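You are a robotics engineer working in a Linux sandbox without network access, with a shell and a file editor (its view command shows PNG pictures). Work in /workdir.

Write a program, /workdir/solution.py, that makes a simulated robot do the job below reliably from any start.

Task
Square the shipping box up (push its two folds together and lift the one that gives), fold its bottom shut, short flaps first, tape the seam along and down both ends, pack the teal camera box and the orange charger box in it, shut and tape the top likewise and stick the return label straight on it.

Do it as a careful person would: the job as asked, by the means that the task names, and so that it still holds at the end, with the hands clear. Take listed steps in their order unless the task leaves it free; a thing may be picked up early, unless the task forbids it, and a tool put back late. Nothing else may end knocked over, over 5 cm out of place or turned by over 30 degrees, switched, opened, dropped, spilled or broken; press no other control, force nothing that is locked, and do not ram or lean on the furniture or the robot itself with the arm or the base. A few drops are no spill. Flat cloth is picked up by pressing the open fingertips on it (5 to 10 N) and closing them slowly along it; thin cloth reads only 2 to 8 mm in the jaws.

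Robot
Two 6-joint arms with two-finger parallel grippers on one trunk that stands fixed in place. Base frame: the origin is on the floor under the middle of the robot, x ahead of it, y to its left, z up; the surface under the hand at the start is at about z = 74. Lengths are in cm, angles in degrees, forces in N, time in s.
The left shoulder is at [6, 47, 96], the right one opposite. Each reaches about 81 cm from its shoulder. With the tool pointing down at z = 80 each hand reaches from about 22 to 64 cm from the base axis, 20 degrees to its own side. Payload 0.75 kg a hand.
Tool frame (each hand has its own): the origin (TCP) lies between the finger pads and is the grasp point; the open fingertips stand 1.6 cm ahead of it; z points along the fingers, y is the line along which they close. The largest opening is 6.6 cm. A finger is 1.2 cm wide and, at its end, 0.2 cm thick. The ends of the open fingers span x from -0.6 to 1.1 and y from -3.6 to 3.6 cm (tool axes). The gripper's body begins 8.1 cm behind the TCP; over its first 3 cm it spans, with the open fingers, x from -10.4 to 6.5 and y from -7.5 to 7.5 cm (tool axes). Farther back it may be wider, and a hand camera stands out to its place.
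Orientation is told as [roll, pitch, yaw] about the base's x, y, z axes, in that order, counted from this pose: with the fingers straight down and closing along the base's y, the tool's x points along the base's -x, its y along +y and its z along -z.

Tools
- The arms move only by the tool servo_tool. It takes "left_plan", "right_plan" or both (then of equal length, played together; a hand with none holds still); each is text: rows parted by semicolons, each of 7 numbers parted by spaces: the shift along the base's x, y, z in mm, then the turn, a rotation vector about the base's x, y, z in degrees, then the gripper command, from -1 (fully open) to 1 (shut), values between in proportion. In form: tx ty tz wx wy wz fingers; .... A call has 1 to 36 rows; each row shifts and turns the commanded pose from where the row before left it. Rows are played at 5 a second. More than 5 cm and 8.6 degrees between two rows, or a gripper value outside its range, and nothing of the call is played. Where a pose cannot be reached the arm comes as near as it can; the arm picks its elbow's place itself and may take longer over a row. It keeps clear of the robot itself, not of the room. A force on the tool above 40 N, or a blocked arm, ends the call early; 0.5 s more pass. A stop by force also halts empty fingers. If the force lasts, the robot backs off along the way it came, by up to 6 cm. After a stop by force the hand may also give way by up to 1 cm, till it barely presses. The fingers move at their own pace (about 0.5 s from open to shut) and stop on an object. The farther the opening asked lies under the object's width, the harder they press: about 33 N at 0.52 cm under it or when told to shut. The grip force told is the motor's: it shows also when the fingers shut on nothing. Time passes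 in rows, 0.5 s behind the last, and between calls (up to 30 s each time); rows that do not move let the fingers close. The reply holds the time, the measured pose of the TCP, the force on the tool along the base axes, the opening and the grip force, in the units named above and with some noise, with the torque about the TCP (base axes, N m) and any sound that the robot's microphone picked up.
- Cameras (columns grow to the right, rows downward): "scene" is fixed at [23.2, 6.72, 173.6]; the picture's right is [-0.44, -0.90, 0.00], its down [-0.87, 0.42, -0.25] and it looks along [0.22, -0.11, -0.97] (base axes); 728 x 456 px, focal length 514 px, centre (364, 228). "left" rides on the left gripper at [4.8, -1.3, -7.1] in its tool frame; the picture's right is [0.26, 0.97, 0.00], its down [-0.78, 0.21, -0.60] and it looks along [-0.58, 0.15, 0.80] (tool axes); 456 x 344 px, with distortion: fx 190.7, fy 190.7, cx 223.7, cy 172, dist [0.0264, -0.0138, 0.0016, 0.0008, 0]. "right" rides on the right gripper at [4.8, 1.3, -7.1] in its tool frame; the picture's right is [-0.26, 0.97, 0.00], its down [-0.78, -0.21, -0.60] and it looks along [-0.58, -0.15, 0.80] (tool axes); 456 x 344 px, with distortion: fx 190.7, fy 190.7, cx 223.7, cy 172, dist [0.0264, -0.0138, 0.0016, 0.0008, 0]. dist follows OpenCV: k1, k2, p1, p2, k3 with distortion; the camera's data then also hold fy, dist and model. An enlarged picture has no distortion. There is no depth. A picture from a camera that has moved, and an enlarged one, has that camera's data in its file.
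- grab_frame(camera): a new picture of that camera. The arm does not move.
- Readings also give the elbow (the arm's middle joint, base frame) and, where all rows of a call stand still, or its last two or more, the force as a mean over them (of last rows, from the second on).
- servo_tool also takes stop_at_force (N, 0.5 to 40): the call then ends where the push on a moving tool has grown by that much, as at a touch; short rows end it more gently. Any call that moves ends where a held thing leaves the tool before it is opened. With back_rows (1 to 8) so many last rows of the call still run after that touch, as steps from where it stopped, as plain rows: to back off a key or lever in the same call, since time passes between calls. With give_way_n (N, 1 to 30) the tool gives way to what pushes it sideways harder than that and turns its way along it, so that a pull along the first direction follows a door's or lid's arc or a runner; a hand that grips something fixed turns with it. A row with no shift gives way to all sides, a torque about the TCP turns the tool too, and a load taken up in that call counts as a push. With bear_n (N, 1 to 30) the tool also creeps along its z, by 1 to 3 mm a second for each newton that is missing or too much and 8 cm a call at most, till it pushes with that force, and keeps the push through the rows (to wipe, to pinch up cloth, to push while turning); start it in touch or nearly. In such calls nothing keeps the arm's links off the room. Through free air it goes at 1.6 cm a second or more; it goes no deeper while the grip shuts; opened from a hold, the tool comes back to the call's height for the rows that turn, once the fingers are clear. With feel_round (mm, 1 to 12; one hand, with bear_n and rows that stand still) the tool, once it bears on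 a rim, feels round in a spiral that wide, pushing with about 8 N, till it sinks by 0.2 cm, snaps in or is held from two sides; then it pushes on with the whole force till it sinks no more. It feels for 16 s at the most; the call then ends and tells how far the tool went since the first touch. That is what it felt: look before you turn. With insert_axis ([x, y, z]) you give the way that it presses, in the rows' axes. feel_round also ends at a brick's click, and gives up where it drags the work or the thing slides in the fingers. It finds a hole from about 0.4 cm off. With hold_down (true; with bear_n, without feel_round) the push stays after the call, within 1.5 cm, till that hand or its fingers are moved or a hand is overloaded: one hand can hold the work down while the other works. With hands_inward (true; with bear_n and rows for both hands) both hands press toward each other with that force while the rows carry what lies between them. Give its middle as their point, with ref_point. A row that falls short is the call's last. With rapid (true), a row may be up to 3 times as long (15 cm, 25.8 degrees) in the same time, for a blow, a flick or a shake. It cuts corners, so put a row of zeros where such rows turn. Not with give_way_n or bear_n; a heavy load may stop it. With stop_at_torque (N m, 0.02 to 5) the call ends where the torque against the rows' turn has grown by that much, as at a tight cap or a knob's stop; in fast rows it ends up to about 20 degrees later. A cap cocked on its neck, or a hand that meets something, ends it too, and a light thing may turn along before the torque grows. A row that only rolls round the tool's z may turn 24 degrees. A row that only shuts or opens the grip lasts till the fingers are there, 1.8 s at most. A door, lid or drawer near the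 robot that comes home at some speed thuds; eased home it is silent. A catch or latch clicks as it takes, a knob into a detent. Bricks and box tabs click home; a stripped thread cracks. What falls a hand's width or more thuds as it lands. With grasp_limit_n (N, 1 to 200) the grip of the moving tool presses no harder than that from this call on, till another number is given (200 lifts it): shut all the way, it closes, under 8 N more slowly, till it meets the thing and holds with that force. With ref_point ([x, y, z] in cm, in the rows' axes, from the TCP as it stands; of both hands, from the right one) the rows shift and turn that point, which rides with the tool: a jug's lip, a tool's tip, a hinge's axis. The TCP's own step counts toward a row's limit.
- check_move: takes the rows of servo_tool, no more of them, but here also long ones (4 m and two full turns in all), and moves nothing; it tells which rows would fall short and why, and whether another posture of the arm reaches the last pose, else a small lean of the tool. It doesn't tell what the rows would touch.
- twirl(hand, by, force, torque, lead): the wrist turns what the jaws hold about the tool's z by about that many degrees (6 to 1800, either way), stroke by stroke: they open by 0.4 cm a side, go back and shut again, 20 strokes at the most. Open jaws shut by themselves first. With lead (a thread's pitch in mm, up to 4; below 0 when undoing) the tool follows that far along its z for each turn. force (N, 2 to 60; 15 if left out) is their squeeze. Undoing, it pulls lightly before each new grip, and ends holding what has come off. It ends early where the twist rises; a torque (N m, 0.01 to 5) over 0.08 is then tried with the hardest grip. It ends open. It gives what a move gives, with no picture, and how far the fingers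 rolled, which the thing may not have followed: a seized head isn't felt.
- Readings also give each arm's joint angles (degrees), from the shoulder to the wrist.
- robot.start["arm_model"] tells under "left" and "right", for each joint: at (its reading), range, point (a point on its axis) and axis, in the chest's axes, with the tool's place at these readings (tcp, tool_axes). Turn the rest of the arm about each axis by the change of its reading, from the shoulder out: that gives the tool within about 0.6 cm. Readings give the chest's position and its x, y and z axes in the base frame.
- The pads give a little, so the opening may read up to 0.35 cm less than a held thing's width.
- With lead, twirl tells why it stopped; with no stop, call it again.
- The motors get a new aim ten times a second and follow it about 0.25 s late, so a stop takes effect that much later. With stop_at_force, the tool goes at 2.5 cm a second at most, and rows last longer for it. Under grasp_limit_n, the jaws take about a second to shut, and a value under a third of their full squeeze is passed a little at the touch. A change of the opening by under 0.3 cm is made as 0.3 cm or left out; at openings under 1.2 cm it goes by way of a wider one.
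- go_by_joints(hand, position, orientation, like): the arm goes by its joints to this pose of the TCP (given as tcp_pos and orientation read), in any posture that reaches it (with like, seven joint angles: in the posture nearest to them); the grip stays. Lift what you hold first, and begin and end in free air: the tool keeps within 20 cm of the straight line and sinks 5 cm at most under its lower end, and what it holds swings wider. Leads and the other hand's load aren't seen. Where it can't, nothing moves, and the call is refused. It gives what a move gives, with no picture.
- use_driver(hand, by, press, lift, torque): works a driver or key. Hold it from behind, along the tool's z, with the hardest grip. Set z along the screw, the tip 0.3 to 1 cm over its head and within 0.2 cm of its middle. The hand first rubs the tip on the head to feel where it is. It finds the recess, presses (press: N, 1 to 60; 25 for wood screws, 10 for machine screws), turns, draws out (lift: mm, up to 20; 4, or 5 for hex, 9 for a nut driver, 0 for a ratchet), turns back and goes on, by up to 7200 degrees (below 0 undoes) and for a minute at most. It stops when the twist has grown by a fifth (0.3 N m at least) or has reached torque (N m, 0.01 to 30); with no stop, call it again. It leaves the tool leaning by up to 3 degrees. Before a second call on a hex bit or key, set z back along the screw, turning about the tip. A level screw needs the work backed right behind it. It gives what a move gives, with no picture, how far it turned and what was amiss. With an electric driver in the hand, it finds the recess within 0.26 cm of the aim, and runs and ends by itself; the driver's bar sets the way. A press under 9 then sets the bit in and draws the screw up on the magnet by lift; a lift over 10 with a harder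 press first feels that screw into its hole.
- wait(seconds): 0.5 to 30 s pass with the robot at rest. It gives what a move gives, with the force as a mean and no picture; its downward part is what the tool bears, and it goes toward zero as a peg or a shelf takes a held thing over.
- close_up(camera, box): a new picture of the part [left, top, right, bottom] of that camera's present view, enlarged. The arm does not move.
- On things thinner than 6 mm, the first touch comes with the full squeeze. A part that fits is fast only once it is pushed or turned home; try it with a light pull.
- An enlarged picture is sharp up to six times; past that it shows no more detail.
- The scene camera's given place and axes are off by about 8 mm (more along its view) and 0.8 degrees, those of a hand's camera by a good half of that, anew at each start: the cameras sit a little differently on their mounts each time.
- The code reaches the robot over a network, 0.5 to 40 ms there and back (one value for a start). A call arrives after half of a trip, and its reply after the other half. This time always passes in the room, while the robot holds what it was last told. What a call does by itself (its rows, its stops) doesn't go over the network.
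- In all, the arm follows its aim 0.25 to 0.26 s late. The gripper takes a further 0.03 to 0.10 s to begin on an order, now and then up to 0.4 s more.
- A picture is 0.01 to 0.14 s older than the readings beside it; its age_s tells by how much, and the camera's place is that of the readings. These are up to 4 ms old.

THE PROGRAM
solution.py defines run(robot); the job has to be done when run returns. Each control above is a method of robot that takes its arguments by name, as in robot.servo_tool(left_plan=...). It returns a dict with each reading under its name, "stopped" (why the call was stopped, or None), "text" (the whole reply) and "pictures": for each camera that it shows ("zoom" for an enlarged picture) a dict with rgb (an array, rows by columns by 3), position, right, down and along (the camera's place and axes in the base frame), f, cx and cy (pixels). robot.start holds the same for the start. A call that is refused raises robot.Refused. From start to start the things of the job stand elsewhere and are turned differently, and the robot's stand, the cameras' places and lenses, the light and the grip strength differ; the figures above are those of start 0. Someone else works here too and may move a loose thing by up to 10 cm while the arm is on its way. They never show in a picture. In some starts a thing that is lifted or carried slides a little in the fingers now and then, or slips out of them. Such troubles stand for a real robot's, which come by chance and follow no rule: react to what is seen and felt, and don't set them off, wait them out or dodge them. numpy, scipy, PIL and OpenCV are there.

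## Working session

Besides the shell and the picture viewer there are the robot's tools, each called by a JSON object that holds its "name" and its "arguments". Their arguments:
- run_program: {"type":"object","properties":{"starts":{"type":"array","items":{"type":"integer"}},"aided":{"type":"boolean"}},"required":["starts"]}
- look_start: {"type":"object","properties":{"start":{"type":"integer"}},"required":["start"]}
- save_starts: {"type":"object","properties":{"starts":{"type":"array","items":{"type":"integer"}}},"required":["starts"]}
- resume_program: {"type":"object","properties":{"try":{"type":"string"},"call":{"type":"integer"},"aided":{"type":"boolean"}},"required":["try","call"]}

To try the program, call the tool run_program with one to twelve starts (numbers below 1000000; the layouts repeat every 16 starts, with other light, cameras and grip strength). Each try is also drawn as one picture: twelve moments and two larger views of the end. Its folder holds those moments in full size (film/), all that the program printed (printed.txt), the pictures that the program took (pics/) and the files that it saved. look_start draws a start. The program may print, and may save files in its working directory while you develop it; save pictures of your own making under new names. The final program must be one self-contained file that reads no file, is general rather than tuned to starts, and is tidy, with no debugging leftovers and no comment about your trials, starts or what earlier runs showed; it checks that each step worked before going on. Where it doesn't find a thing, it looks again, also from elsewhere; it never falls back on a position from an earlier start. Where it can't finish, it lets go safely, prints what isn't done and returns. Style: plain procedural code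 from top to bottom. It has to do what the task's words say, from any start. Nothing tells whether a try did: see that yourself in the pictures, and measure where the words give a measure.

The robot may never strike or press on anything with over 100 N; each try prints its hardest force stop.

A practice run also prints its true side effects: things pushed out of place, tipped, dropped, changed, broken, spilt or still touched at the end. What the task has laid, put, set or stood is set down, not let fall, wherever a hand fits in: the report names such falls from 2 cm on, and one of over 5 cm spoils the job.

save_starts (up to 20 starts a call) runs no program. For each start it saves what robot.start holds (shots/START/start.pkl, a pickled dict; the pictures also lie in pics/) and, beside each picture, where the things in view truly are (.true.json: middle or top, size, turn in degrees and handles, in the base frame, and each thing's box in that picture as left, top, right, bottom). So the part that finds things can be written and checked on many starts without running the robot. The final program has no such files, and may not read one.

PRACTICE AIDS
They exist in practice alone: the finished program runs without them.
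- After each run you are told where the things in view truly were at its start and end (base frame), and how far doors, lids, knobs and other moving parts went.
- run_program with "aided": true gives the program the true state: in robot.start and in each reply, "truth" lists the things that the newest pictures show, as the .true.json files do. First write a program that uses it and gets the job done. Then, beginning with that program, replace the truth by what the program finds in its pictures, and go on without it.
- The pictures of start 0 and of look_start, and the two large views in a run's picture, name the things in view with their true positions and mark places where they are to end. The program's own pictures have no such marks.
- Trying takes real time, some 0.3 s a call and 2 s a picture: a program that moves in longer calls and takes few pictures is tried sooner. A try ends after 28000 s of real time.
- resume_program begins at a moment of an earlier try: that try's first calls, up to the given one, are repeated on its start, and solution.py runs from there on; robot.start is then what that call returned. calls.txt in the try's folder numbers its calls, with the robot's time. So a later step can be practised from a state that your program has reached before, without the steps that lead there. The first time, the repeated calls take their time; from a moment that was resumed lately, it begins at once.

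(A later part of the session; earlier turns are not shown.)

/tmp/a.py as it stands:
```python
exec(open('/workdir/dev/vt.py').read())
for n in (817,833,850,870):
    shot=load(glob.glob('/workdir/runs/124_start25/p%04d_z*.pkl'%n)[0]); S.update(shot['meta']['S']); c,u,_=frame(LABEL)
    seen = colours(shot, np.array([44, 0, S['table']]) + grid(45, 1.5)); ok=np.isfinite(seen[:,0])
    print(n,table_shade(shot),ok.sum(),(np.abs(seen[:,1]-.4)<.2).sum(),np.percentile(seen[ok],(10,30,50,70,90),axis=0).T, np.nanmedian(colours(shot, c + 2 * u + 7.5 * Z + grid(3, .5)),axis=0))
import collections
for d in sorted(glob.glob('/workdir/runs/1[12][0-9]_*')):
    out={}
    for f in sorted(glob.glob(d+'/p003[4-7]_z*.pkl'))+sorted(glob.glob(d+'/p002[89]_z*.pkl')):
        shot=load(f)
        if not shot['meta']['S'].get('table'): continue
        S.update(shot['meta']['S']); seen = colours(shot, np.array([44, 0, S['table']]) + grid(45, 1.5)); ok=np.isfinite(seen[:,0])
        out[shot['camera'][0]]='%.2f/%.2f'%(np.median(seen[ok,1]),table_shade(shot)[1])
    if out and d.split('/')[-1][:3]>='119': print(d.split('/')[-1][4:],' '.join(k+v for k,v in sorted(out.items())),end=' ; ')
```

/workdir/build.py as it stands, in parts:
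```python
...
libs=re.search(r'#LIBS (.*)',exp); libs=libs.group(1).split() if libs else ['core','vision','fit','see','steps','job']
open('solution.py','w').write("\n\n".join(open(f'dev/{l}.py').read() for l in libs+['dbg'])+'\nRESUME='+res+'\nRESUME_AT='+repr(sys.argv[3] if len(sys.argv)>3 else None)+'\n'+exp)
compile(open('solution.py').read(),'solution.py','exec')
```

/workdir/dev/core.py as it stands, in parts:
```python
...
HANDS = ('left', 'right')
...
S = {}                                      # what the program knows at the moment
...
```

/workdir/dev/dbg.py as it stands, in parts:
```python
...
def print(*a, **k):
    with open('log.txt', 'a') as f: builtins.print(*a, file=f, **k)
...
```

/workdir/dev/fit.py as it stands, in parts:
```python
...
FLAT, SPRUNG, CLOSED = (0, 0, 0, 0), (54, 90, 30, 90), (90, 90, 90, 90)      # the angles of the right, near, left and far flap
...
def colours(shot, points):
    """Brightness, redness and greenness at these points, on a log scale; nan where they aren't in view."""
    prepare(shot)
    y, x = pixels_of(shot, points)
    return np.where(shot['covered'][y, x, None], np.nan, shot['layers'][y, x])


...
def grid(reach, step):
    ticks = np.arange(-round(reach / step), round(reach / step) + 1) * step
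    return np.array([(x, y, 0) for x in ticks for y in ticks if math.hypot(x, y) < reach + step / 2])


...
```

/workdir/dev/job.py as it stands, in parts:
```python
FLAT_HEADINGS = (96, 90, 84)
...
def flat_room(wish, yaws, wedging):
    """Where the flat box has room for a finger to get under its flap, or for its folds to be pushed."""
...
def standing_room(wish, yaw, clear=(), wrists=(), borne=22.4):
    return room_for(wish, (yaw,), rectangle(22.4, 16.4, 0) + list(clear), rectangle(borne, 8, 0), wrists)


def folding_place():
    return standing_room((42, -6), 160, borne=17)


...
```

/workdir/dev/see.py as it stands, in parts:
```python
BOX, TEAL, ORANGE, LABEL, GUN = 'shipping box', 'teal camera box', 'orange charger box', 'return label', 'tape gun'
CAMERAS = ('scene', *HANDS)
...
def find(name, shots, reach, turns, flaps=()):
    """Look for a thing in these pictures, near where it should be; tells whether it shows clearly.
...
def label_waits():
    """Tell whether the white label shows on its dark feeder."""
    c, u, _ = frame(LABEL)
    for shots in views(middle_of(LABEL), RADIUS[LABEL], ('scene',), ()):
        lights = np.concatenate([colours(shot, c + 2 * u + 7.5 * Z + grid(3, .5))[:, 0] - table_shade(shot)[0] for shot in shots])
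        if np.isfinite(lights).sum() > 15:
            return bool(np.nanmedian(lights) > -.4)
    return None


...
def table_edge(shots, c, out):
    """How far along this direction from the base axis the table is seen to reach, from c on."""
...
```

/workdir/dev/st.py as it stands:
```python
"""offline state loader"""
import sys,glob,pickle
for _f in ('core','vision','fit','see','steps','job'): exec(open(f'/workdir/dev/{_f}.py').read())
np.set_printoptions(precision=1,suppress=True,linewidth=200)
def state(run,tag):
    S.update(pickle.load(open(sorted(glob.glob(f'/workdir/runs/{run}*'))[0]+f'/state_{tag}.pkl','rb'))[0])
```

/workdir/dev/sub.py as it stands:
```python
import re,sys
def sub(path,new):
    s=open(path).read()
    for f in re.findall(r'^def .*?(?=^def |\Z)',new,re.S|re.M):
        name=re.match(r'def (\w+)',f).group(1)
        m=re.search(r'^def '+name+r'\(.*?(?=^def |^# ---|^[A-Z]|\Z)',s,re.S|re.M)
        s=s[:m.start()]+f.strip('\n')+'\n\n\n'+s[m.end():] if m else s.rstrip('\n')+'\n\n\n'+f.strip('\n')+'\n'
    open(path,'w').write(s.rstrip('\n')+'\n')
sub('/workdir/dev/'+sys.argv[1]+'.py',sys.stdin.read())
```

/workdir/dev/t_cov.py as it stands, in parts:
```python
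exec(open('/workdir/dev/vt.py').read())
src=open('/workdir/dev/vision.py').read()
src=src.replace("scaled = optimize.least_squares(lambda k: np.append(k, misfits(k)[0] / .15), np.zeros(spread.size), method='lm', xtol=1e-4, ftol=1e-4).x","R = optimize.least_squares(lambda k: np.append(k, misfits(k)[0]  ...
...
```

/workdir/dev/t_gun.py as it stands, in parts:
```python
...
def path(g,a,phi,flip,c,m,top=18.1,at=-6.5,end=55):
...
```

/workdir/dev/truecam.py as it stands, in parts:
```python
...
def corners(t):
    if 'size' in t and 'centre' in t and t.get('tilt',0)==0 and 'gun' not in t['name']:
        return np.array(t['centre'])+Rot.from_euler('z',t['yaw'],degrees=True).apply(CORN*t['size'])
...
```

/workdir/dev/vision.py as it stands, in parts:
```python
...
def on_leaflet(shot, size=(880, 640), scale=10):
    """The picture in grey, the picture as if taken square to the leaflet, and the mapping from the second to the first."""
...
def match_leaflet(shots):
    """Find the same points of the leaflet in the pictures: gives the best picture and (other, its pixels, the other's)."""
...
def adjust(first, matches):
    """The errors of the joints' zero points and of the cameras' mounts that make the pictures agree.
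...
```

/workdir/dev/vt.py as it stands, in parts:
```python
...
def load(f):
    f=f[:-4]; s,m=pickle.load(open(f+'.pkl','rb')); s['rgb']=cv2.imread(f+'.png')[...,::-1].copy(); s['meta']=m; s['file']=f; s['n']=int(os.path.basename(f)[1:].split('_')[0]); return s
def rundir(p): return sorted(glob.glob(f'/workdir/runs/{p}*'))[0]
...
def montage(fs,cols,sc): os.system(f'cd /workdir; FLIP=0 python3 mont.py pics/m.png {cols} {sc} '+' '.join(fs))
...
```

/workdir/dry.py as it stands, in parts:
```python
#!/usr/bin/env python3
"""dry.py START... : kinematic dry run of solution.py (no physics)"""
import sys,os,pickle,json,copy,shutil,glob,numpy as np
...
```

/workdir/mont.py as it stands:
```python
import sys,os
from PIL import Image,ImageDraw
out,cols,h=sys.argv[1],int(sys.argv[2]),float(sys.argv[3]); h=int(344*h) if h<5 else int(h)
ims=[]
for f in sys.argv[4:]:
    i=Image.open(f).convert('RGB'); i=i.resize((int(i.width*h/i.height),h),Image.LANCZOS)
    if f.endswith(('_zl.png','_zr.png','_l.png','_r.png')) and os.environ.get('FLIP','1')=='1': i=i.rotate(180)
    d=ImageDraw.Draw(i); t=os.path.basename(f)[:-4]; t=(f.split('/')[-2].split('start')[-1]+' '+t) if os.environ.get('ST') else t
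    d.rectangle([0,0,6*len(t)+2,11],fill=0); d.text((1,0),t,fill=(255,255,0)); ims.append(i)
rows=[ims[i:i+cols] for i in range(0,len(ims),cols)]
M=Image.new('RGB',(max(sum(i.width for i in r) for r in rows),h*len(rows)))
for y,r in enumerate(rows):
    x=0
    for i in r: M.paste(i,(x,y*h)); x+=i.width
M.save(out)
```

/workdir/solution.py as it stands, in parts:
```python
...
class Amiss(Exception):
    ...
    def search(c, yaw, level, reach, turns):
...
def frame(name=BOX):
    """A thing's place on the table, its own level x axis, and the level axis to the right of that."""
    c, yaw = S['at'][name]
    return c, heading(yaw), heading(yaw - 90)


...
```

```bash
cd /workdir; sed -n '500,504p' runs/124_start25/calls.txt | cut -c1-250; ls runs/124_start25/pics | head -5; ls runs/124_start25/pics | wc -l; cat > /tmp/reg.py <<'E'
exec(open('/workdir/dev/vt.py').read())
new=table_shade
def old(shot):
    if 'shade' not in shot:
        seen = colours(shot, np.array([44, 0, S['table']]) + grid(45, 1.5))
        wood = seen[np.abs(seen[:, 1] - .4) < .2]
        shot['shade'] = np.median(wood, axis=0) if len(wood) else np.array([5, .38, 0])
    return shot['shade']
for r in sys.argv[1:]:
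    d=rundir(r); fs=[f for f in sorted(glob.glob(d+'/p00*_z*.pkl')) if pickle.load(open(f,'rb'))[1]['S'].get('table')][:4]
    shots=[load(f) for f in fs]; res=[]
    for table_shade in (old,new):
        for s in shots: s.pop('shade',None)
        S.update(pickle.loads(pickle.dumps(shots[0]['meta']['S']))); S['box']=dict(rim=None, wall=3.2, flaps=FLAT, taped=False, passes=0)
        o=[]
        if table_shade is old: find(LABEL,shots,20,40); lab=S['at'][LABEL]
        S['at'][LABEL]=lab; S['found'].add(LABEL)
        for name in (TEAL,ORANGE):
            ok=find(name,shots,24,90); o.append('%d %.0f,%.0f'%(ok,*S['at'][name][0][:2]))
        o.append('near %.1f left %.1f'%(-table_edge(shots, np.array([40, 0, 74.]), -X), table_edge(shots, np.array([52, 18, 74.]), Y)))
        res.append(' '.join(o))
    print(r,res[0],'SAME' if res[0]==res[1] else '-> '+res[1],flush=True)
E
python3 dev/sub.py see <<'E'
def table_shade(shot):
    """The table's colour in this picture: that of most of what is about as red as wood."""
    if 'shade' not in shot:
        seen = colours(shot, np.array([44, 0, S['table']]) + grid(45, 1.5))
        shot['shade'] = np.array([5, .36, 0])
        for band in (.36, .18):
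            wood = seen[np.abs(seen[:, 1] - shot['shade'][1]) < band]
            if len(wood):
                shot['shade'] = np.median(wood, axis=0)
    return shot['shade']
E
sed -i "s/return bool(np.nanmedian(lights) > -.4)/return bool(np.nanmedian(lights) > -.15)/" dev/see.py
(python3 /tmp/reg.py 124_start25 123_start33 119_start44 119_start32 121_start22 120_start30 122_start28 > /tmp/r1 &  python3 /tmp/reg.py 124_start24 124_start42 119_start41 120_start18 121_start21 122_start31 123_start45 > /tmp/r2; wait); cat /tmp/r1 /tmp/r2; python3 /tmp/a.py | head -0
```

```text
500 923.3 s servo_tool
501 925.0 s servo_tool
502 926.5 s servo_tool
503 927.9 s servo_tool
504 930.0 s servo_tool
000_left.json
000_left.png
000_right.json
000_right.png
000_scene.json
404
124_start25 1 40,19 1 28,12 near 22.1 left 47.9 SAME
123_start33 1 51,9 1 40,11 near 32.3 left 42.5 SAME
119_start44 1 47,18 1 36,14 near 27.2 left 47.9 SAME
119_start32 1 44,11 1 32,23 near 23.3 left 47.9 -> 1 44,11 1 32,23 near 23.0 left 47.9
121_start22 1 42,23 1 34,11 near 22.7 left 46.4 SAME
120_start30 1 46,23 1 36,27 near 27.2 left 52.1 SAME
122_start28 1 46,18 1 35,14 near 26.6 left 47.3 SAMETraceback (most recent call last):
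  File "/tmp/reg.py", line 14, in <module>
    S.update(pickle.loads(pickle.dumps(shots[0]['meta']['S']))); S['box']=dict(rim=None, wall=3.2, flaps=FLAT, taped=False, passes=0)
                                       ~~~~~^^^
IndexError: list index out of range
Exception ignored on flushing sys.stdout:
BrokenPipeError: [Errno 32] Broken pipe
```

```bash
cd /workdir; cat dev/vision.py; grep -n "leaflet cannot" -B3 -A3 runs/124_start24/log.txt | cut -c1-150; grep -c "leaflet cannot" runs/1[12]*/log.txt | grep -v ":0"
```

```text
LEAFLET = np.array([72., -12., 87.])        # the back of the table, where the leaflet stands
FACING = np.array([-.81, 0, .59])
VIEWS = ((40, 12, 118, -165), (34, 44, 114, 75), (42, 42, 112, -105), (42, 0, 104, 30), (38, 8, 96, -150), (38, 16, 96, 0))


# ---------------------------------------------------------------- cameras

def turned(vector):
    return Rotation.from_rotvec(vector, degrees=True).as_matrix()


def camera_of(picture):
    return np.array(picture['position'], float), np.column_stack([picture['right'], picture['down'], picture['along']])


def placed(shot, offset, mount):
    """A camera's true place and axes, given the errors of its arm's joint readings and of its mount."""
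    eye, axes = shot['told']
    eye, axes = eye + axes @ mount[:3], axes @ turned(mount[3:])
    if shot['camera'] == 'scene':
        return eye, axes
    true, read = (chain(shot['camera'], shot['arms'][shot['camera']][0] + error)[2:] for error in (offset, 0))
    m = true[1] @ read[1].T
    return true[0] + m @ (eye - read[0]), m @ axes


def project(shot, points):
    """The pixels and the depths of these points."""
    d = (points - shot['eye']) @ shot['axes']
    return d[..., :2] / np.maximum(d[..., 2:], 1.) * shot['f'] + shot['middle'], d[..., 2]


def rays(shot, pixels):
    return np.column_stack([(pixels - shot['middle']) / shot['f'], np.ones(len(pixels))]) @ shot['axes'].T


def as_shot(camera, picture, told):
    shot = dict(camera=camera, told=told, rgb=picture['rgb'], f=picture['f'], middle=np.array([picture['cx'], picture['cy']]) - .5)
    shot['arms'] = {hand: (joints(hand) - S['offset'][hand], opening(hand)) for hand in HANDS}
    shot['eye'], shot['axes'] = placed(shot, S['offset'].get(camera), S['mount'][camera])
    return shot


def look(camera, point, radius):
    """An enlarged picture of what lies within radius of this point; None where the camera doesn't face it."""
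    whole = S['cameras'][camera]
    eye, axes = camera_of(whole)
    if camera in HANDS:
        (pos, m), (first_pos, first_m) = reading(camera), reading(camera, S['first'])
        eye, axes = pos + m @ first_m.T @ (eye - first_pos), m @ first_m.T @ axes
    pixel, depth = project(as_shot(camera, whole, (eye, axes)), point)
    size = np.array(whole['rgb'].shape[1::-1])
    if depth < 5 or (pixel < 0).any() or (pixel > size).any():
        return None
    half = size * np.clip(radius * whole['f'] / depth / size[1], 1 / 12, .5)
    pixel = np.clip(pixel, half, size - half)
    picture = call('close_up', camera=camera, box=[int(k) for k in np.round([*(pixel - half), *(pixel + half)])])['pictures']['zoom']
    return dict(as_shot(camera, picture, camera_of(picture)), scale=picture['f'] / depth)


def aimed(way, roll, aside=12):
    """Tool axes that put what lies this way into the part of the hand's picture that is clear of the fingers."""
    return turn(way, roll) @ tool(way, y=Z) @ turn(Y, aside)


def peer(hand, point, vantage=HOME):
    """From high up, turn a hand's camera toward this point."""
    park(hand)
    now = S['joints'][hand]
    wrist = chain(hand, np.append(vantage, now[3:]))[0][3]
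    choices = [q for roll in range(0, 360, 20) for axes in [aimed(point - wrist, roll, 4)]
               for q in solve(hand, wrist + WRIST * axes[:, 2], axes) if slack(q) > 8]
    q = min(choices, key=lambda q: np.abs(q - now).sum() + 100 * (q[4] * now[4] < 0 or abs(q[3] - now[3]) > 100))
    swing(hand, q)
    glide(**{hand: q})


# ---------------------------------------------------------------- calibration

def on_leaflet(shot, size=(880, 640), scale=10):
    """The picture in grey, the picture as if taken square to the leaflet, and the mapping from the second to the first."""
    across = unit(np.cross(Z, FACING))
    down = np.cross(across, FACING)
    lens = np.array([[shot['f'], 0, shot['middle'][0]], [0, shot['f'], shot['middle'][1]], [0, 0, 1]])
    corner = LEAFLET - (across * size[0] + down * size[1]) / 2 / scale
    mapping = lens @ shot['axes'].T @ np.column_stack([across / scale, down / scale, corner - shot['eye']])
    grey = cv2.cvtColor(shot['rgb'], cv2.COLOR_RGB2GRAY)
    return grey, cv2.warpPerspective(grey, mapping, size, flags=cv2.INTER_CUBIC | cv2.WARP_INVERSE_MAP), mapping


def detail(grey):
    smooth = cv2.GaussianBlur(grey.astype(np.float32), (0, 0), 1)
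    fine = smooth - cv2.GaussianBlur(smooth, (0, 0), 6)
    return np.clip(128 + 50 * fine / np.sqrt(cv2.GaussianBlur(fine * fine, (0, 0), 10) + 20), 0, 255).astype(np.uint8)


def match_leaflet(shots):
    """Find the same points of the leaflet in the pictures: gives the best picture and (other, its pixels, the other's)."""
    greys, flats, mappings = zip(*map(on_leaflet, shots))
    features = [cv2.SIFT_create(1500).detectAndCompute(flat, None) for flat in flats]

    def pair(i, j):
        if i == j or min(len(features[i][0]), len(features[j][0])) < 20:
            return None, []
        good = [a for a, b in cv2.BFMatcher().knnMatch(features[i][1], features[j][1], 2) if a.distance < .8 * b.distance]
        if len(good) < 20:
            return None, []
        here = np.float32([features[i][0][k.queryIdx].pt for k in good])
        mapping, fits = cv2.findHomography(here, np.float32([features[j][0][k.trainIdx].pt for k in good]), cv2.RANSAC, 2.5)
        return mapping, here[fits[:, 0] > 0]
    richest = sorted((i for i, shot in enumerate(shots) if shot['camera'] in HANDS), key=lambda i: -len(features[i][0]))[:4]
    pairs = {i: [pair(i, j) for j in range(len(shots))] for i in richest}
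    best = max(pairs, key=lambda i: sum(len(points) ** .5 for _, points in pairs[i]))
    sharp, matches = detail(flats[best]), []
    for j, (mapping, points) in enumerate(pairs[best]):
        if len(points) < 20:
            continue
        mapping = mappings[j] @ mapping
        inside = cv2.fillConvexPoly(np.zeros_like(sharp), cv2.convexHull(points.astype(np.int32)), 1)
        corners = cv2.goodFeaturesToTrack(sharp, 300, .05, 10, mask=inside, blockSize=7)
        if corners is None or len(corners) < 30:
            continue
        for _ in range(2):
            other = detail(cv2.warpPerspective(greys[j], mapping, sharp.shape[::-1], flags=cv2.INTER_CUBIC | cv2.WARP_INVERSE_MAP))
            moved = cv2.calcOpticalFlowPyrLK(sharp, other, corners, None, winSize=(21, 21), maxLevel=1)[0]
            change, fits = cv2.findHomography(corners, moved, cv2.RANSAC, .8)
            mapping = mapping if change is None else mapping @ change
        kept = corners[fits[:, 0] > 0]
        if len(kept) >= max(30, .4 * len(corners)):
            kept = kept[np.linspace(0, len(kept) - 1, 30).astype(int)]
            matches.append((shots[j], *(cv2.perspectiveTransform(kept, m)[:, 0].astype(float) for m in (mappings[best], mapping))))
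    return shots[best], matches


def adjust(first, matches):
    """The errors of the joints' zero points and of the cameras' mounts that make the pictures agree.

    Gives them, with the points seen on the leaflet and the misfit in pixels."""
    shots, cameras = [first] + [match[0] for match in matches], (*HANDS, 'scene')
    spread = np.array([[1.5, 1, 1, 4, 4, 4]] * 2 + [[.3, .3, .7, .4, .4, .4]] * 2 + [[.6, .6, 1.4, .6, .6, .6], [20, 1, 1, 1, 1, 1]]
                      + [[.08, .08, .08, .15, .15, .2]] * len(shots))

    def misfits(scaled):
        errors = scaled.reshape(-1, 6) * spread
        seen = []
        for shot, play in zip(shots, errors[6:]):
            k = cameras.index(shot['camera'])
            eye, axes = placed(shot, errors[k] + play, errors[2 + k])
            seen.append(dict(shot, eye=eye, axes=axes))
        shift, swing_, tilt = errors[5, :3]
        normal = FACING + swing_ * Y + tilt * np.cross(Y, FACING)
        ways = rays(seen[0], np.concatenate([match[1] for match in matches]))
        points = seen[0]['eye'] + ways * ((LEAFLET + shift * X - seen[0]['eye']) @ normal / (ways @ normal))[:, None]
        return np.array([project(shot, part)[0] - match[2] for shot, part, match in zip(seen[1:], np.split(points, len(matches)), matches)]), points
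    scaled = optimize.least_squares(lambda k: np.append(k, misfits(k)[0] / .08), np.zeros(spread.size), method='lm', xtol=1e-4, ftol=1e-4).x
    errors, (misfit, points) = scaled.reshape(-1, 6) * spread, misfits(scaled)
    return dict(zip(HANDS, errors[:2])), dict(zip(cameras, errors[2:5])), points, misfit.std()


def calibrate():
    """Look at the leaflet from many postures, and learn from that where the hands and the cameras truly are."""
    def facing(hand, x, y, z, roll):
        tip = np.array([x, SIDE[hand] * y, z])
        axes = aimed(LEAFLET - tip, SIDE[hand] * roll)
        return solve(hand, at_tip(tip, axes), axes)[0]
    park(*HANDS)
    shots = [look('scene', LEAFLET, 27)]
    for views in (VIEWS, VIEWS[::-1]):
        for k, (left, right) in enumerate(zip(views, views[::-1])):
            glide(left=facing('left', *left), right=facing('right', *right))
            call('wait', seconds=.5)
            shots += [look(camera, LEAFLET, 27) for camera in (*HANDS, 'scene')[:3 if views != VIEWS and k % 2 else 2]]
        park(*HANDS)
        first, matches = match_leaflet([shot for shot in shots if shot])
        cameras = [first['camera']] + [match[0]['camera'] for match in matches]
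        if 'scene' in cameras and min(map(cameras.count, HANDS)) >= 5:
            offsets, mounts, points, misfit = adjust(first, matches)
            if misfit < .6:
                S['offset'], S['mount'], S['leaflet'] = offsets, mounts, points
                for hand in HANDS:
                    S['joints'][hand] = S['joints'][hand] + offsets[hand]
                    S['goal'][hand] = chain(hand, S['joints'][hand])[2:]
                return [dict(shot, **dict(zip(('eye', 'axes'), placed(shot, offsets.get(shot['camera']), mounts[shot['camera']]))))
                        for shot in shots if shot]
    raise Amiss('the leaflet cannot be made out')
1-MARK survey 0 t=0
2:Trouble: the leaflet cannot be made out
3-[120] saw shipping slsr 40.4 -21.6 89 q=0.28/0.56 w3 f0 0 0 0 | T c=41.5 -21.5 74.2 yaw=-90 tilt=0 wK=178 wL=2
4-[120] saw return slsr 52.9 7.2 -1 q=0.39/0.99  | T 53.9 7.5 81.5 yaw=-90.0 tilt=0
5-[120] saw teal slsr 38.6 7.4 -90 q=0.37/0.88  | T 39.5 7.5 76.1 yaw=-90.0 tilt=0
runs/124_start24/log.txt:1
```

```bash
cd /workdir; cat > /tmp/c.py <<'E'
exec(open('/workdir/dev/vt.py').read())
def calshots(r,lo,hi):
    fs=[f for f in sorted(glob.glob(rundir(r)+'/p0[01]*_z*.pkl')) if lo<=int(os.path.basename(f)[1:5])<=hi]
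    shots=[load(f) for f in fs]; shots=[s for s in shots if not s['meta']['S'].get('table')]
    S['shoulder']=shots[0]['meta']['S']['shoulder']; return shots
if __name__=='__main__':
  for a in sys.argv[1:]:
    r,lo,hi=a.split(':'); shots=calshots(r,int(lo),int(hi))
    first,matches=match_leaflet(shots); cams=[first['camera']]+[m[0]['camera'] for m in matches]
    print(a,len(shots),'first',first['n'],first['camera'],{c:cams.count(c) for c in set(cams)},'missing',[(s['n'],s['camera'][0]) for s in shots if s is not first and all(s is not m[0] for m in matches)], 'misfit %.2f'%adjust(first,matches)[3])
E
python3 /tmp/c.py 124_start24:0:28 124_start24:0:57 124_start24:58:85 124_start24:58:114 123_start24:0:28 123_start24:0:60 122_start24:0:60 119_start40:0:60; ls runs/124_start24/p00[0-6]*png | xargs -n1 basename | tr '\n' ' '
```

```text
124_start24:0:28 13 first 11 right {'right': 6, 'scene': 1} missing [(6, 'l'), (10, 'l'), (14, 'l'), (18, 'l'), (22, 'l'), (26, 'l')] misfit 0.01
124_start24:0:57 29 first 7 right {'right': 12, 'scene': 5, 'left': 3} missing [(10, 'l'), (14, 'l'), (18, 'l'), (22, 'l'), (26, 'l'), (31, 'l'), (44, 'l'), (49, 'l'), (53, 'l')] misfit 0.05
124_start24:58:85 13 first 65 right {'right': 6, 'left': 2} missing [(64, 'l'), (68, 'l'), (76, 'l'), (80, 'l'), (85, 'l')] misfit 0.02
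124_start24:58:114 27 first 108 right {'right': 12, 'scene': 3, 'left': 8} missing [(64, 'l'), (68, 'l'), (98, 'l'), (103, 'l')] misfit 0.03
123_start24:0:28 13 first 27 right {'right': 6, 'scene': 1, 'left': 3} missing [(14, 'l'), (22, 'l'), (26, 'l')] misfit 0.02
123_start24:0:60 28 first 54 right {'right': 12, 'scene': 4, 'left': 7} missing [(14, 'l'), (26, 'l'), (35, 'l'), (44, 'l'), (49, 'l')] misfit 0.02
122_start24:0:60 28 first 54 right {'right': 12, 'scene': 4, 'left': 7} missing [(10, 'l'), (14, 'l'), (26, 'l'), (44, 'l'), (49, 'l')] misfit 0.03
119_start40:0:60 13 first 18 left {'right': 6, 'scene': 1, 'left': 6} missing [] misfit 0.02
p0002_zs.png p0006_zl.png p0007_zr.png p0010_zl.png p0011_zr.png p0014_zl.png p0015_zr.png p0018_zl.png p0019_zr.png p0022_zl.png p0023_zr.png p0026_zl.png p0027_zr.png p0031_zl.png p0032_zr.png p0035_zl.png p0036_zr.png p0037_zs.png p0040_zl.png p0041_zr.png p0044_zl.png p0045_zr.png p0046_zs.png p0049_zl.png p0050_zr.png p0053_zl.png p0054_zr.png p0055_zs.png p0057_zs.png p0060_zl.png p0061_zr.png p0064_zl.png p0065_zr.png p0068_zl.png p0069_zr.png 
```

```bash
cd /workdir; cat > /tmp/d.py <<'E'
exec(open('/tmp/c.py').read().split("if __name__")[0])
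shots=calshots('124_start24',0,28); fs=[]
for s in shots:
    if s['n'] in (2,6,7,10,14,18,22,26,11):
        f='/tmp/f%d%s.png'%(s['n'],s['camera'][0]); cv2.imwrite(f,on_leaflet(s)[1]); fs.append(f)
montage(fs,3,.48)
E
python3 /tmp/d.py
```

```text
(no output)
```

View /workdir/pics/m.png

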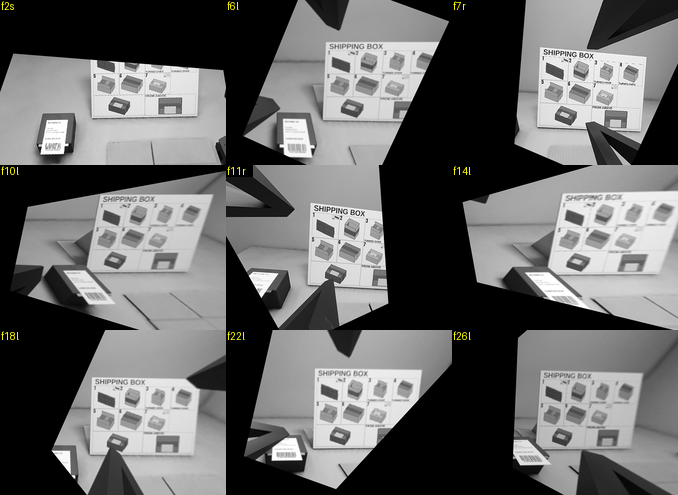

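```bash
cd /workdir; cat > /tmp/e.py <<'E'
exec(open('/tmp/c.py').read().split("if __name__")[0])
src=open('/workdir/dev/vision.py').read(); src=src[src.index('def match_leaflet'):src.index('def adjust')]
src=src.replace("        if len(points) < 20:\n","        print(shots[j]['n'],shots[j]['camera'][0],len(features[j][0]),'sift',len(points),end=' ')\n        if len(points) < 20:\n").replace("        kept = corners[fits[:, 0] > 0]\n","        kept = corners[fits[:, 0] > 0]\n        print('lk',len(kept),len(corners),end='; ')\n")
exec(src)
shots=calshots('124_start24',0,28); match_leaflet(shots)
E
python3 /tmp/e.py
```

```text
2 s 540 sift 52 lk 71 72; 6 l 519 sift 122 lk 7 175; 7 r 1500 sift 196 lk 134 137; 10 l 348 sift 82 lk 7 157; 11 r 1369 sift 0 14 l 297 sift 171 lk 7 184; 15 r 1500 sift 174 lk 141 146; 18 l 359 sift 125 lk 7 171; 19 r 1327 sift 196 lk 123 125; 22 l 464 sift 130 lk 8 175; 23 r 1309 sift 204 lk 137 140; 26 l 387 sift 120 lk 7 177; 27 r 1445 sift 209 lk 138 145; 
```

```bash
cd /workdir; cat > /tmp/e.py <<'E'
exec(open('/tmp/c.py').read().split("if __name__")[0])
src=open('/workdir/dev/vision.py').read(); src=src[src.index('def match_leaflet'):src.index('def adjust')]
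src=src.replace("        kept = corners[fits[:, 0] > 0]\n","        kept = corners[fits[:, 0] > 0]\n        print(shots[j]['camera'][0],'%d/%d'%(len(kept),len(corners)),end=' ')\n")
exec(src)
for r,lo,hi in (('124_start24',0,28),('124_start24',58,85),('124_start25',0,28),('124_start7',0,28)):
  shots=calshots(r,lo,hi); ref=pickle.load(open(rundir(r)+'/state_make_room.pkl','rb'))[0]['offset']
  for blur,wide in ((1,6),(2,8),(3,10)):
    def detail(grey):
        smooth = cv2.GaussianBlur(grey.astype(np.float32), (0, 0), blur)
        fine = smooth - cv2.GaussianBlur(smooth, (0, 0), wide)
        return np.clip(128 + 50 * fine / np.sqrt(cv2.GaussianBlur(fine * fine, (0, 0), 10) + 20), 0, 255).astype(np.uint8)
    first,matches=match_leaflet(shots); o,m,p,mis=adjust(first,matches)
    print('\n ->',r,blur,first['camera'],'misfit %.2f'%mis,(o['left']-ref['left']).round(2),(o['right']-ref['right']).round(2))
E
python3 /tmp/e.py
```

```text
s 71/72 l 7/175 r 134/137 l 7/157 l 7/184 r 141/146 l 7/171 r 123/125 l 8/175 r 137/140 l 7/177 r 138/145 
 -> 124_start24 1 right misfit 0.01 [-1.36 -0.39 -0.38  2.79 -0.09 -3.29] [ 1.2   0.13  0.05 -0.04 -0.05  0.03]
s 66/67 l 6/156 r 119/122 l 7/134 l 6/162 r 121/127 l 6/153 r 107/112 l 6/157 r 121/126 l 6/157 r 121/127 
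 -> 124_start24 2 right misfit 0.01 [-1.36 -0.39 -0.38  2.79 -0.09 -3.29] [ 1.14  0.17 -0.02 -0.05 -0.03 -0.01]
s 60/63 l 5/144 r 111/116 l 5/125 l 5/148 r 109/122 l 5/141 r 102/109 l 5/144 r 116/121 l 5/144 r 115/120 
 -> 124_start24 3 right misfit 0.02 [-1.36 -0.39 -0.38  2.79 -0.09 -3.29] [ 1.12  0.09  0.08 -0.04 -0.05  0.04]
l 124/128 r 137/143 l 7/195 l 9/191 r 132/134 l 111/118 r 128/131 l 7/173 r 132/133 l 7/180 r 137/147 l 8/173 
 -> 124_start24 1 right misfit 0.02 [-0.06 -0.56  0.58  0.18 -0.28 -0.15] [-0.07  0.07  0.04 -0.04 -0.04  0.04]
l 106/108 r 119/122 l 7/163 l 6/159 r 114/115 l 95/101 r 105/113 l 5/146 r 112/114 l 6/150 r 116/123 l 6/146 
 -> 124_start24 2 right misfit 0.02 [-0.06 -0.78  0.85  0.13 -0.51 -0.11] [-0.16  0.09 -0.01 -0.03 -0.02  0.03]
l 98/105 r 117/122 l 6/156 l 5/156 r 108/114 l 93/101 r 104/113 l 5/145 r 114/115 l 5/145 r 116/122 l 6/145 
 -> 124_start24 3 right misfit 0.02 [-0.04 -0.14  0.12  0.29 -0.39 -0.3 ] [-0.41  0.18  0.05 -0.05 -0.08  0.05]
s 169/170 r 141/147 l 167/172 r 155/160 l 158/168 r 160/167 l 160/177 r 172/176 l 164/170 r 164/167 l 158/166 r 170/175 
 -> 124_start25 1 left misfit 0.02 [0. 0. 0. 0. 0. 0.] [0. 0. 0. 0. 0. 0.]
s 164/164 r 130/139 l 163/163 r 148/151 l 156/161 r 149/156 l 151/166 r 165/166 l 156/163 r 160/162 l 153/161 r 161/165 
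 -> 124_start25 2 left misfit 0.02 [-0.02  0.01 -0.02  0.03  0.01 -0.02] [-0.01  0.05 -0.06 -0.01  0.02 -0.03]
s 164/164 r 120/132 l 161/163 r 140/153 l 157/159 r 147/157 l 149/166 r 164/166 l 157/169 r 162/165 l 151/160 r 154/165 
 -> 124_start25 3 left misfit 0.02 [-0.08 -0.02  0.03  0.02 -0.01 -0.02] [ 0.05  0.06 -0.08 -0.03  0.   -0.03]
s 196/209 l 173/194 l 178/199 r 139/148 l 164/200 r 199/221 l 187/213 r 170/182 l 174/207 r 204/213 l 176/207 r 132/138 
 -> 124_start7 1 right misfit 0.02 [0. 0. 0. 0. 0. 0.] [0. 0. 0. 0. 0. 0.]
s 138/142 l 111/134 l 124/139 r 99/103 l 119/139 r 145/152 l 122/144 r 127/129 l 120/143 r 142/145 l 123/144 r 93/93 
 -> 124_start7 2 right misfit 0.03 [-0.08  0.04 -0.01  0.01  0.01 -0.08] [ 0.01  0.21 -0.26 -0.04  0.05  0.03]
s 117/128 l 85/122 l 94/126 r 97/103 l 98/126 r 126/137 l 92/130 r 112/119 l 75/129 r 128/134 l 88/130 r 91/94 
 -> 124_start7 3 right misfit 0.05 [-0.01 -0.01  0.01  0.05 -0.09 -0.01] [-0.07  0.23 -0.26 -0.07  0.06 -0.03]
```

```bash
cd /workdir; python3 - <<'E'
def rep(f,a,b):
    s=open(f'dev/{f}.py').read(); assert s.count(a)==1,(f,a,s.count(a)); open(f'dev/{f}.py','w').write(s.replace(a,b))
rep('vision',"""        good = [a for a, b in cv2.BFMatcher().knnMatch(features[i][1], features[j][1], 2) if a.distance < .8 * b.distance]
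""","""        nearest = sorted(cv2.BFMatcher().knnMatch(features[i][1], features[j][1], 2), key=lambda two: -two[0].distance)
        good = {features[j][0][a.trainIdx].pt: a for a, b in nearest if a.distance < .8 * b.distance}.values()
""")
E
cat > /tmp/e.py <<'E'
exec(open('/tmp/c.py').read().split("if __name__")[0])
for a in sys.argv[1:]:
    r,lo,hi=(a.split(':')+[0,28])[:3]
    shots=calshots(r,int(lo),int(hi)); ref=pickle.load(open(rundir(r)+'/state_make_room.pkl','rb'))[0]['offset']
    first,matches=match_leaflet(shots); o,m,p,mis=adjust(first,matches); cams=[first['camera']]+[m[0]['camera'] for m in matches]
    print(a,first['camera'][0],[cams.count(c) for c in CAMERAS],'%.2f'%mis,'%.2f %.2f'%tuple(abs(o[h]-ref[h]).max() for h in HANDS),flush=True)
E
(python3 /tmp/e.py 124_start24 124_start24:58:85 123_start24 124_start25 124_start7 124_start19 124_start38 124_start42 123_start33 123_start45 122_start28 > /tmp/r1 & python3 /tmp/e.py 122_start31 122_start36 122_start48 121_start17 121_start21 121_start22 121_start29 121_start3 120_start18 120_start27 120_start30 > /tmp/r2; wait); cat /tmp/r1 /tmp/r2
```

```text
124_start24 r [1, 5, 6] 0.02 0.22 0.06
124_start24:58:85 r [0, 7, 6] 0.03 0.28 0.07
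123_start24 r [1, 6, 6] 0.03 0.08 0.04
124_start25 l [1, 6, 6] 0.02 0.01 0.02
124_start7 r [1, 6, 6] 0.02 0.06 0.05
124_start19 l [1, 6, 6] 0.02 0.04 0.05
124_start38 r [1, 6, 6] 0.02 0.04 0.04
124_start42 l [1, 6, 6] 0.02 0.06 0.04
123_start33 l [1, 6, 6] 0.02 0.04 0.03
123_start45 l [1, 6, 6] 0.02 0.04 0.11
122_start28 l [1, 6, 6] 0.02 0.06 0.06
122_start31 r [1, 6, 6] 0.02 0.04 0.04
122_start36 r [1, 6, 6] 0.02 0.35 0.07
122_start48 l [1, 6, 6] 0.02 0.03 0.03
121_start17 l [1, 6, 6] 0.02 0.05 0.01
121_start21 r [1, 6, 6] 0.03 0.05 0.05
121_start22 l [1, 6, 6] 0.01 0.02 0.02
121_start29 l [1, 6, 6] 0.02 0.02 0.06
121_start3 l [1, 6, 6] 0.02 0.07 0.10
120_start18 l [1, 6, 6] 0.03 0.19 0.25
120_start27 l [1, 6, 6] 0.01 0.01 0.01
120_start30 r [1, 6, 6] 0.02 0.01 0.02
```

```bash
cd /workdir; cat > /tmp/b.py <<'E'
exec(open('/workdir/dev/st.py').read())
seen=set()
for d in sorted(glob.glob('/workdir/runs/1[12]*_*'))[::-1]:
    r=d.split('/')[-1]; k=int(r.split('start')[1])%16
    if k in seen or not os.path.exists(d+'/state_take_gun1.pkl') or not os.path.exists(d+'/state_loosen_creases.pkl'): continue
    seen.add(k)
    gun=pickle.load(open(d+'/state_take_gun1.pkl','rb'))[0]['at'][GUN]
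    S.update(pickle.load(open(d+'/state_loosen_creases.pkl','rb'))[0]); res=[]
    for g in (S['at'][GUN],gun):
        S['at'][GUN]=g
        a=flat_room((43.5, -3), FLAT_HEADINGS, False); b=flat_room(a[0][:2], (a[1], *FLAT_HEADINGS, 102, 108), True); c=flat_room(b[0][:2], (np.clip(b[1],84,98), *FLAT_HEADINGS), False)
        res.append(' '.join('%.1f,%.1f,%d'%(*p[:2],y) for p,y in (a,b,c,standing_room((39, -6), 83),folding_place())))
    print(k,'gun',gun[0][:2],round(gun[1]),'label',S['at'][LABEL][0][:2],res[0],'' if res[0]==res[1] else '\n      -> '+res[1])
E
sed -i '1a import os' /tmp/b.py; python3 /tmp/b.py
```

```text
7 gun [ 49.9 -52.4] 5 label [61.5 14.3] 43.5,-3.0,96 43.5,-3.0,96 43.5,-3.0,96 39.0,-6.0,83 42.0,-6.0,160 
10 gun [ 42.9 -44.7] 10 label [58.  26.7] 43.5,-3.0,90 43.5,-3.0,90 43.5,-3.0,90 39.0,-6.0,83 42.0,-6.0,160 
6 gun [ 43.6 -51.7] -2 label [57.9 18.6] 41.5,-3.0,96 41.5,-3.0,96 41.5,-3.0,96 39.0,-6.0,83 42.0,-6.0,160 
9 gun [ 45.9 -47.1] -2 label [50.1 15.7] 40.0,-11.5,90 41.0,-10.5,90 40.0,-11.5,90 39.0,-6.0,83 40.5,-6.0,160 
      -> 39.0,-11.5,90 41.0,-10.5,90 39.0,-11.5,90 39.0,-6.0,83 40.5,-6.0,160
8 gun [ 43.1 -60.3] 6 label [53.1  7.2] 39.5,-1.5,96 36.5,-4.5,108 39.5,-12.0,98 39.0,-9.0,83 42.0,-6.5,160 
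      -> 39.5,-1.5,96 36.5,-4.5,108 39.0,-12.5,98 39.0,-9.0,83 42.0,-6.5,160
3 gun [ 49.5 -45.7] 16 label [61.7 30.3] 43.5,-3.0,96 43.5,-3.0,96 43.5,-3.0,96 39.0,-6.0,83 42.0,-6.0,160 
13 gun [ 49.6 -48.9] 14 label [60.3 15.2] 43.5,-3.5,96 43.5,-3.5,96 43.5,-3.5,96 39.0,-6.0,83 42.0,-6.0,160 
1 gun [ 53.3 -52.9] 11 label [64.9 12.7] 43.5,-3.0,96 44.0,-3.0,102 44.0,-3.0,98 39.0,-6.0,83 43.0,-6.0,160 
0 gun [ 45.1 -50.1] 10 label [54.1 18.1] 41.5,-8.0,96 41.5,-8.0,96 41.5,-8.0,96 39.0,-6.0,83 42.0,-6.0,160 
4 gun [ 47.2 -54. ] 11 label [58.9 17.1] 43.0,-3.0,96 43.0,-3.0,96 43.0,-3.0,96 39.0,-6.0,83 42.0,-6.0,160 
15 gun [ 45.8 -48.9] 29 label [52.3 19.4] 40.5,-7.0,96 40.5,-7.0,96 40.5,-7.0,96 39.0,-6.0,83 42.0,-6.0,160 
12 gun [ 50.1 -53.3] 20 label [61.3 21.2] 43.5,-3.0,96 43.5,-3.0,96 43.5,-3.0,96 39.0,-6.0,83 42.0,-6.0,160 
5 gun [ 48.9 -42.6] -9 label [62. 22.] 43.5,-3.0,96 43.5,-3.0,96 43.5,-3.0,96 39.0,-6.0,83 42.0,-6.0,160 
14 gun [ 47.7 -49. ] -4 label [56.6 24.4] 43.5,-3.0,96 43.5,-3.0,96 43.5,-3.0,96 39.0,-6.0,83 42.0,-6.0,160 
11 gun [ 49.4 -55.3] 10 label [58.6 12.7] 42.0,-5.5,96 42.0,-5.5,96 42.0,-5.5,96 39.0,-6.0,83 42.0,-6.0,160 
2 gun [ 48.3 -61. ] -8 label [52.6 14.5] 40.0,-12.0,96 40.0,-12.0,102 40.0,-12.0,98 39.0,-6.0,83 42.0,-6.0,160 
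```

```bash
cd /workdir; python3 - <<'E'
import json
last=None
for l in open('/workdir/runs/124_start25/data.jsonl'):
    j=json.loads(l)
    T={t['name']:t for t in j['r'].get('truth',[])}; t=T.get('red tape gun')
    if t and (t['centre'],t['yaw'])!=last and j['n']<480:
        last=(t['centre'],t['yaw']); print(j['n'],j['by'][-30:],[round(x,1) for x in j['pose']['right']],last)
E
grep -n "tape" runs/124_start25/log.txt | cut -c1-120; ls runs/124_start25/p02[78]*png;  FLIP=0 python3 mont.py pics/m.png 2 0.9 runs/124_start25/p0280_zs.png runs/124_start25/p0289_zr.png
```

```text
1 calibrate/park:578 [35.8, -38.8, 111.5] ([44.9, -47.2, 76.9], 1.0)
281 push_folds:1277 [42.0, -40.7, 79.6] ([46.1, -47.7, 76.9], -2.0)
306 push_folds:1280 [41.0, -40.2, 77.1] ([46.1, -47.7, 76.9], -3.0)
307 push_folds:1282 [41.0, -37.7, 80.2] ([46.2, -47.7, 76.9], -3.0)
45:[479] saw tape sr 45.9 -47.1 -2 q=0.39/0.84  | T 46.2 -47.7 76.9 yaw=-3.0 tilt=0
46:[534] >> heard: snap @ tape/use_gun/tape_seam:1940
47:[535] tape 1 rrrrrrrrrrrrrrrrrS grip 21
48:[544] saw tape sr 46.6 -46.4 0 q=0.32/0.74  | T 46.7 -47.1 76.9 yaw=-1.0 tilt=0
73:[740] saw tape sr 46.6 -46.6 1 q=0.36/0.75  | T 46.7 -47.1 76.9 yaw=-1.0 tilt=0
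74:[794] >> heard: snap @ tape/use_gun/tape_seam:1940
75:[795] tape 1 rrrrrrrrrrrrrrrrrSrS grip 21
76:[804] saw tape sr 47.3 -47.6 0 q=0.31/0.72  | T 47.4 -47.9 76.9 yaw=-1.0 tilt=0
runs/124_start25/p0270_zl.png
runs/124_start25/p0271_zr.png
runs/124_start25/p0280_zs.png
runs/124_start25/p0287_zs.png
runs/124_start25/p0288_zl.png
runs/124_start25/p0289_zr.png
```

View /workdir/pics/m.png

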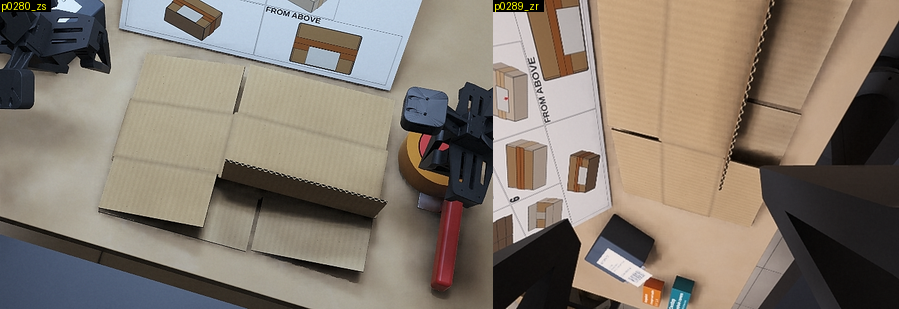

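```bash
cd /workdir; cat > dev/head.py <<'E'
"""Square a flat shipping box up, shut and tape its bottom, pack two small boxes in it, shut and tape its top, and label it.

The arms are soft and their readings are off, so the program first calibrates them and the cameras on the leaflet at the
back of the table. It finds the things by fitting their edges to the pictures, and looks again after each step.

Lengths are in cm, angles in degrees and forces in N, in the base frame. A thing's frame is its place c on the table, its
level axis u and the level axis v to the right of that. On the standing box, u runs along the seam toward the robot.
"""
E
cat > final.py <<'E'
import ast,re
src=open('dev/head.py').read()+"\n\n".join(open(f'dev/{l}.py').read().rstrip('\n')+'\n' for l in 'core vision fit see steps job'.split())
src=re.sub(r'\n{4,}','\n\n\n',src)
open('solution.py','w').write(src); tree=ast.parse(src)
names=[n.id for n in ast.walk(tree) if isinstance(n,ast.Name) and isinstance(n.ctx,ast.Load)]
top=[n.name for n in tree.body if isinstance(n,(ast.FunctionDef,ast.ClassDef))]+[x.id for n in tree.body if isinstance(n,ast.Assign) for t in n.targets for x in ast.walk(t) if isinstance(x,ast.Name)]
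print('lines',src.count('\n'),'unused',[t for t in top if t not in names],'twice',{t for t in top if top.count(t)>1})
import builtins
for f in tree.body:
    if isinstance(f,ast.FunctionDef):
        st={n.id for n in ast.walk(f) if isinstance(n,ast.Name) and isinstance(n.ctx,ast.Store)}|{a.arg for n in ast.walk(f) if isinstance(n,ast.arguments) for a in n.args+n.kwonlyargs+[x for x in (n.vararg,n.kwarg) if x]}|{n.name for n in ast.walk(f) if isinstance(n,(ast.FunctionDef,ast.ExceptHandler)) and n is not f and n.name}
        ld={n.id for n in ast.walk(f) if isinstance(n,ast.Name) and isinstance(n.ctx,ast.Load)}
        if st-ld-{'_'}: print(' unused in',f.name,st-ld-{'_'})
        und=ld-st-set(top)-set(dir(builtins))-{'math','cv2','np','optimize','Rotation','ndimage'}
        if und: print(' UNDEFINED in',f.name,und)
print('imports unused',[m for m in ('math','cv2','np','optimize','Rotation','ndimage') if m not in names and re.search(r'import.*\b'+m,src)])
for i,l in enumerate(src.split('\n')):
    if len(l)>140: print(i+1,len(l),l.strip()[:60])
E
python3 final.py
```

```text
lines 2051 unused [] twice set()
 unused in label_on_box {'at'}
 unused in pack {'tilt'}
imports unused ['ndimage']
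24 142 BULK = np.array([(-10.4, 0, -8.1), (-10.4, 0, -11.1), (6.5, 
162 143 least = min(least, slack(q), 45 - np.abs(q - last).max(), 6 
575 148 return np.array([project(shot, part)[0] - match[2] for shot,
1093 145 shots = list(filter(None, [look(*view) for view in (('scene'
1174 145 choices = [pressing('left', spot, toward, 40) for spot, towa
1201 143 slant = max(range(50, 21, -4), key=lambda slant: min(posture
1321 143 return [(hold - 7 * axes[:, 2] + 6 * Z - 8 * u, axes), (hold
1370 141 move(**{hand: [(*holding(hand, *place), OPEN, -squeeze * SID
1414 148 move(**{hand: [(*holding(hand, 1, 18), None, FREE), *[(None,
1782 148 ways = {roll: [holding_label(tab - back * along + up * Z, al
```

```bash
cd /workdir && python3 final.py && wc -l solution.py && grep -n "def run" -A60 dev/job.py | head -120
```

```text
lines 2051 unused [] twice set()
 unused in label_on_box {'at'}
 unused in pack {'tilt'}
imports unused ['ndimage']
24 142 BULK = np.array([(-10.4, 0, -8.1), (-10.4, 0, -11.1), (6.5, 
162 143 least = min(least, slack(q), 45 - np.abs(q - last).max(), 6 
575 148 return np.array([project(shot, part)[0] - match[2] for shot,
1093 145 shots = list(filter(None, [look(*view) for view in (('scene'
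1174 145 choices = [pressing('left', spot, toward, 40) for spot, towa
1201 143 slant = max(range(50, 21, -4), key=lambda slant: min(posture
1321 143 return [(hold - 7 * axes[:, 2] + 6 * Z - 8 * u, axes), (hold
1370 141 move(**{hand: [(*holding(hand, *place), OPEN, -squeeze * SID
1414 148 move(**{hand: [(*holding(hand, 1, 18), None, FREE), *[(None,
1782 148 ways = {roll: [holding_label(tab - back * along + up * Z, al
2051 solution.py
229:def run(robot):
230-    begin(robot)
231-    for k, (step, _) in enumerate(JOB):
232-        if not attempt(step):
233-            print('Not done:', '; '.join(what for _, what in JOB[k:]))
234-            break
235-    attempt(let_go)
```

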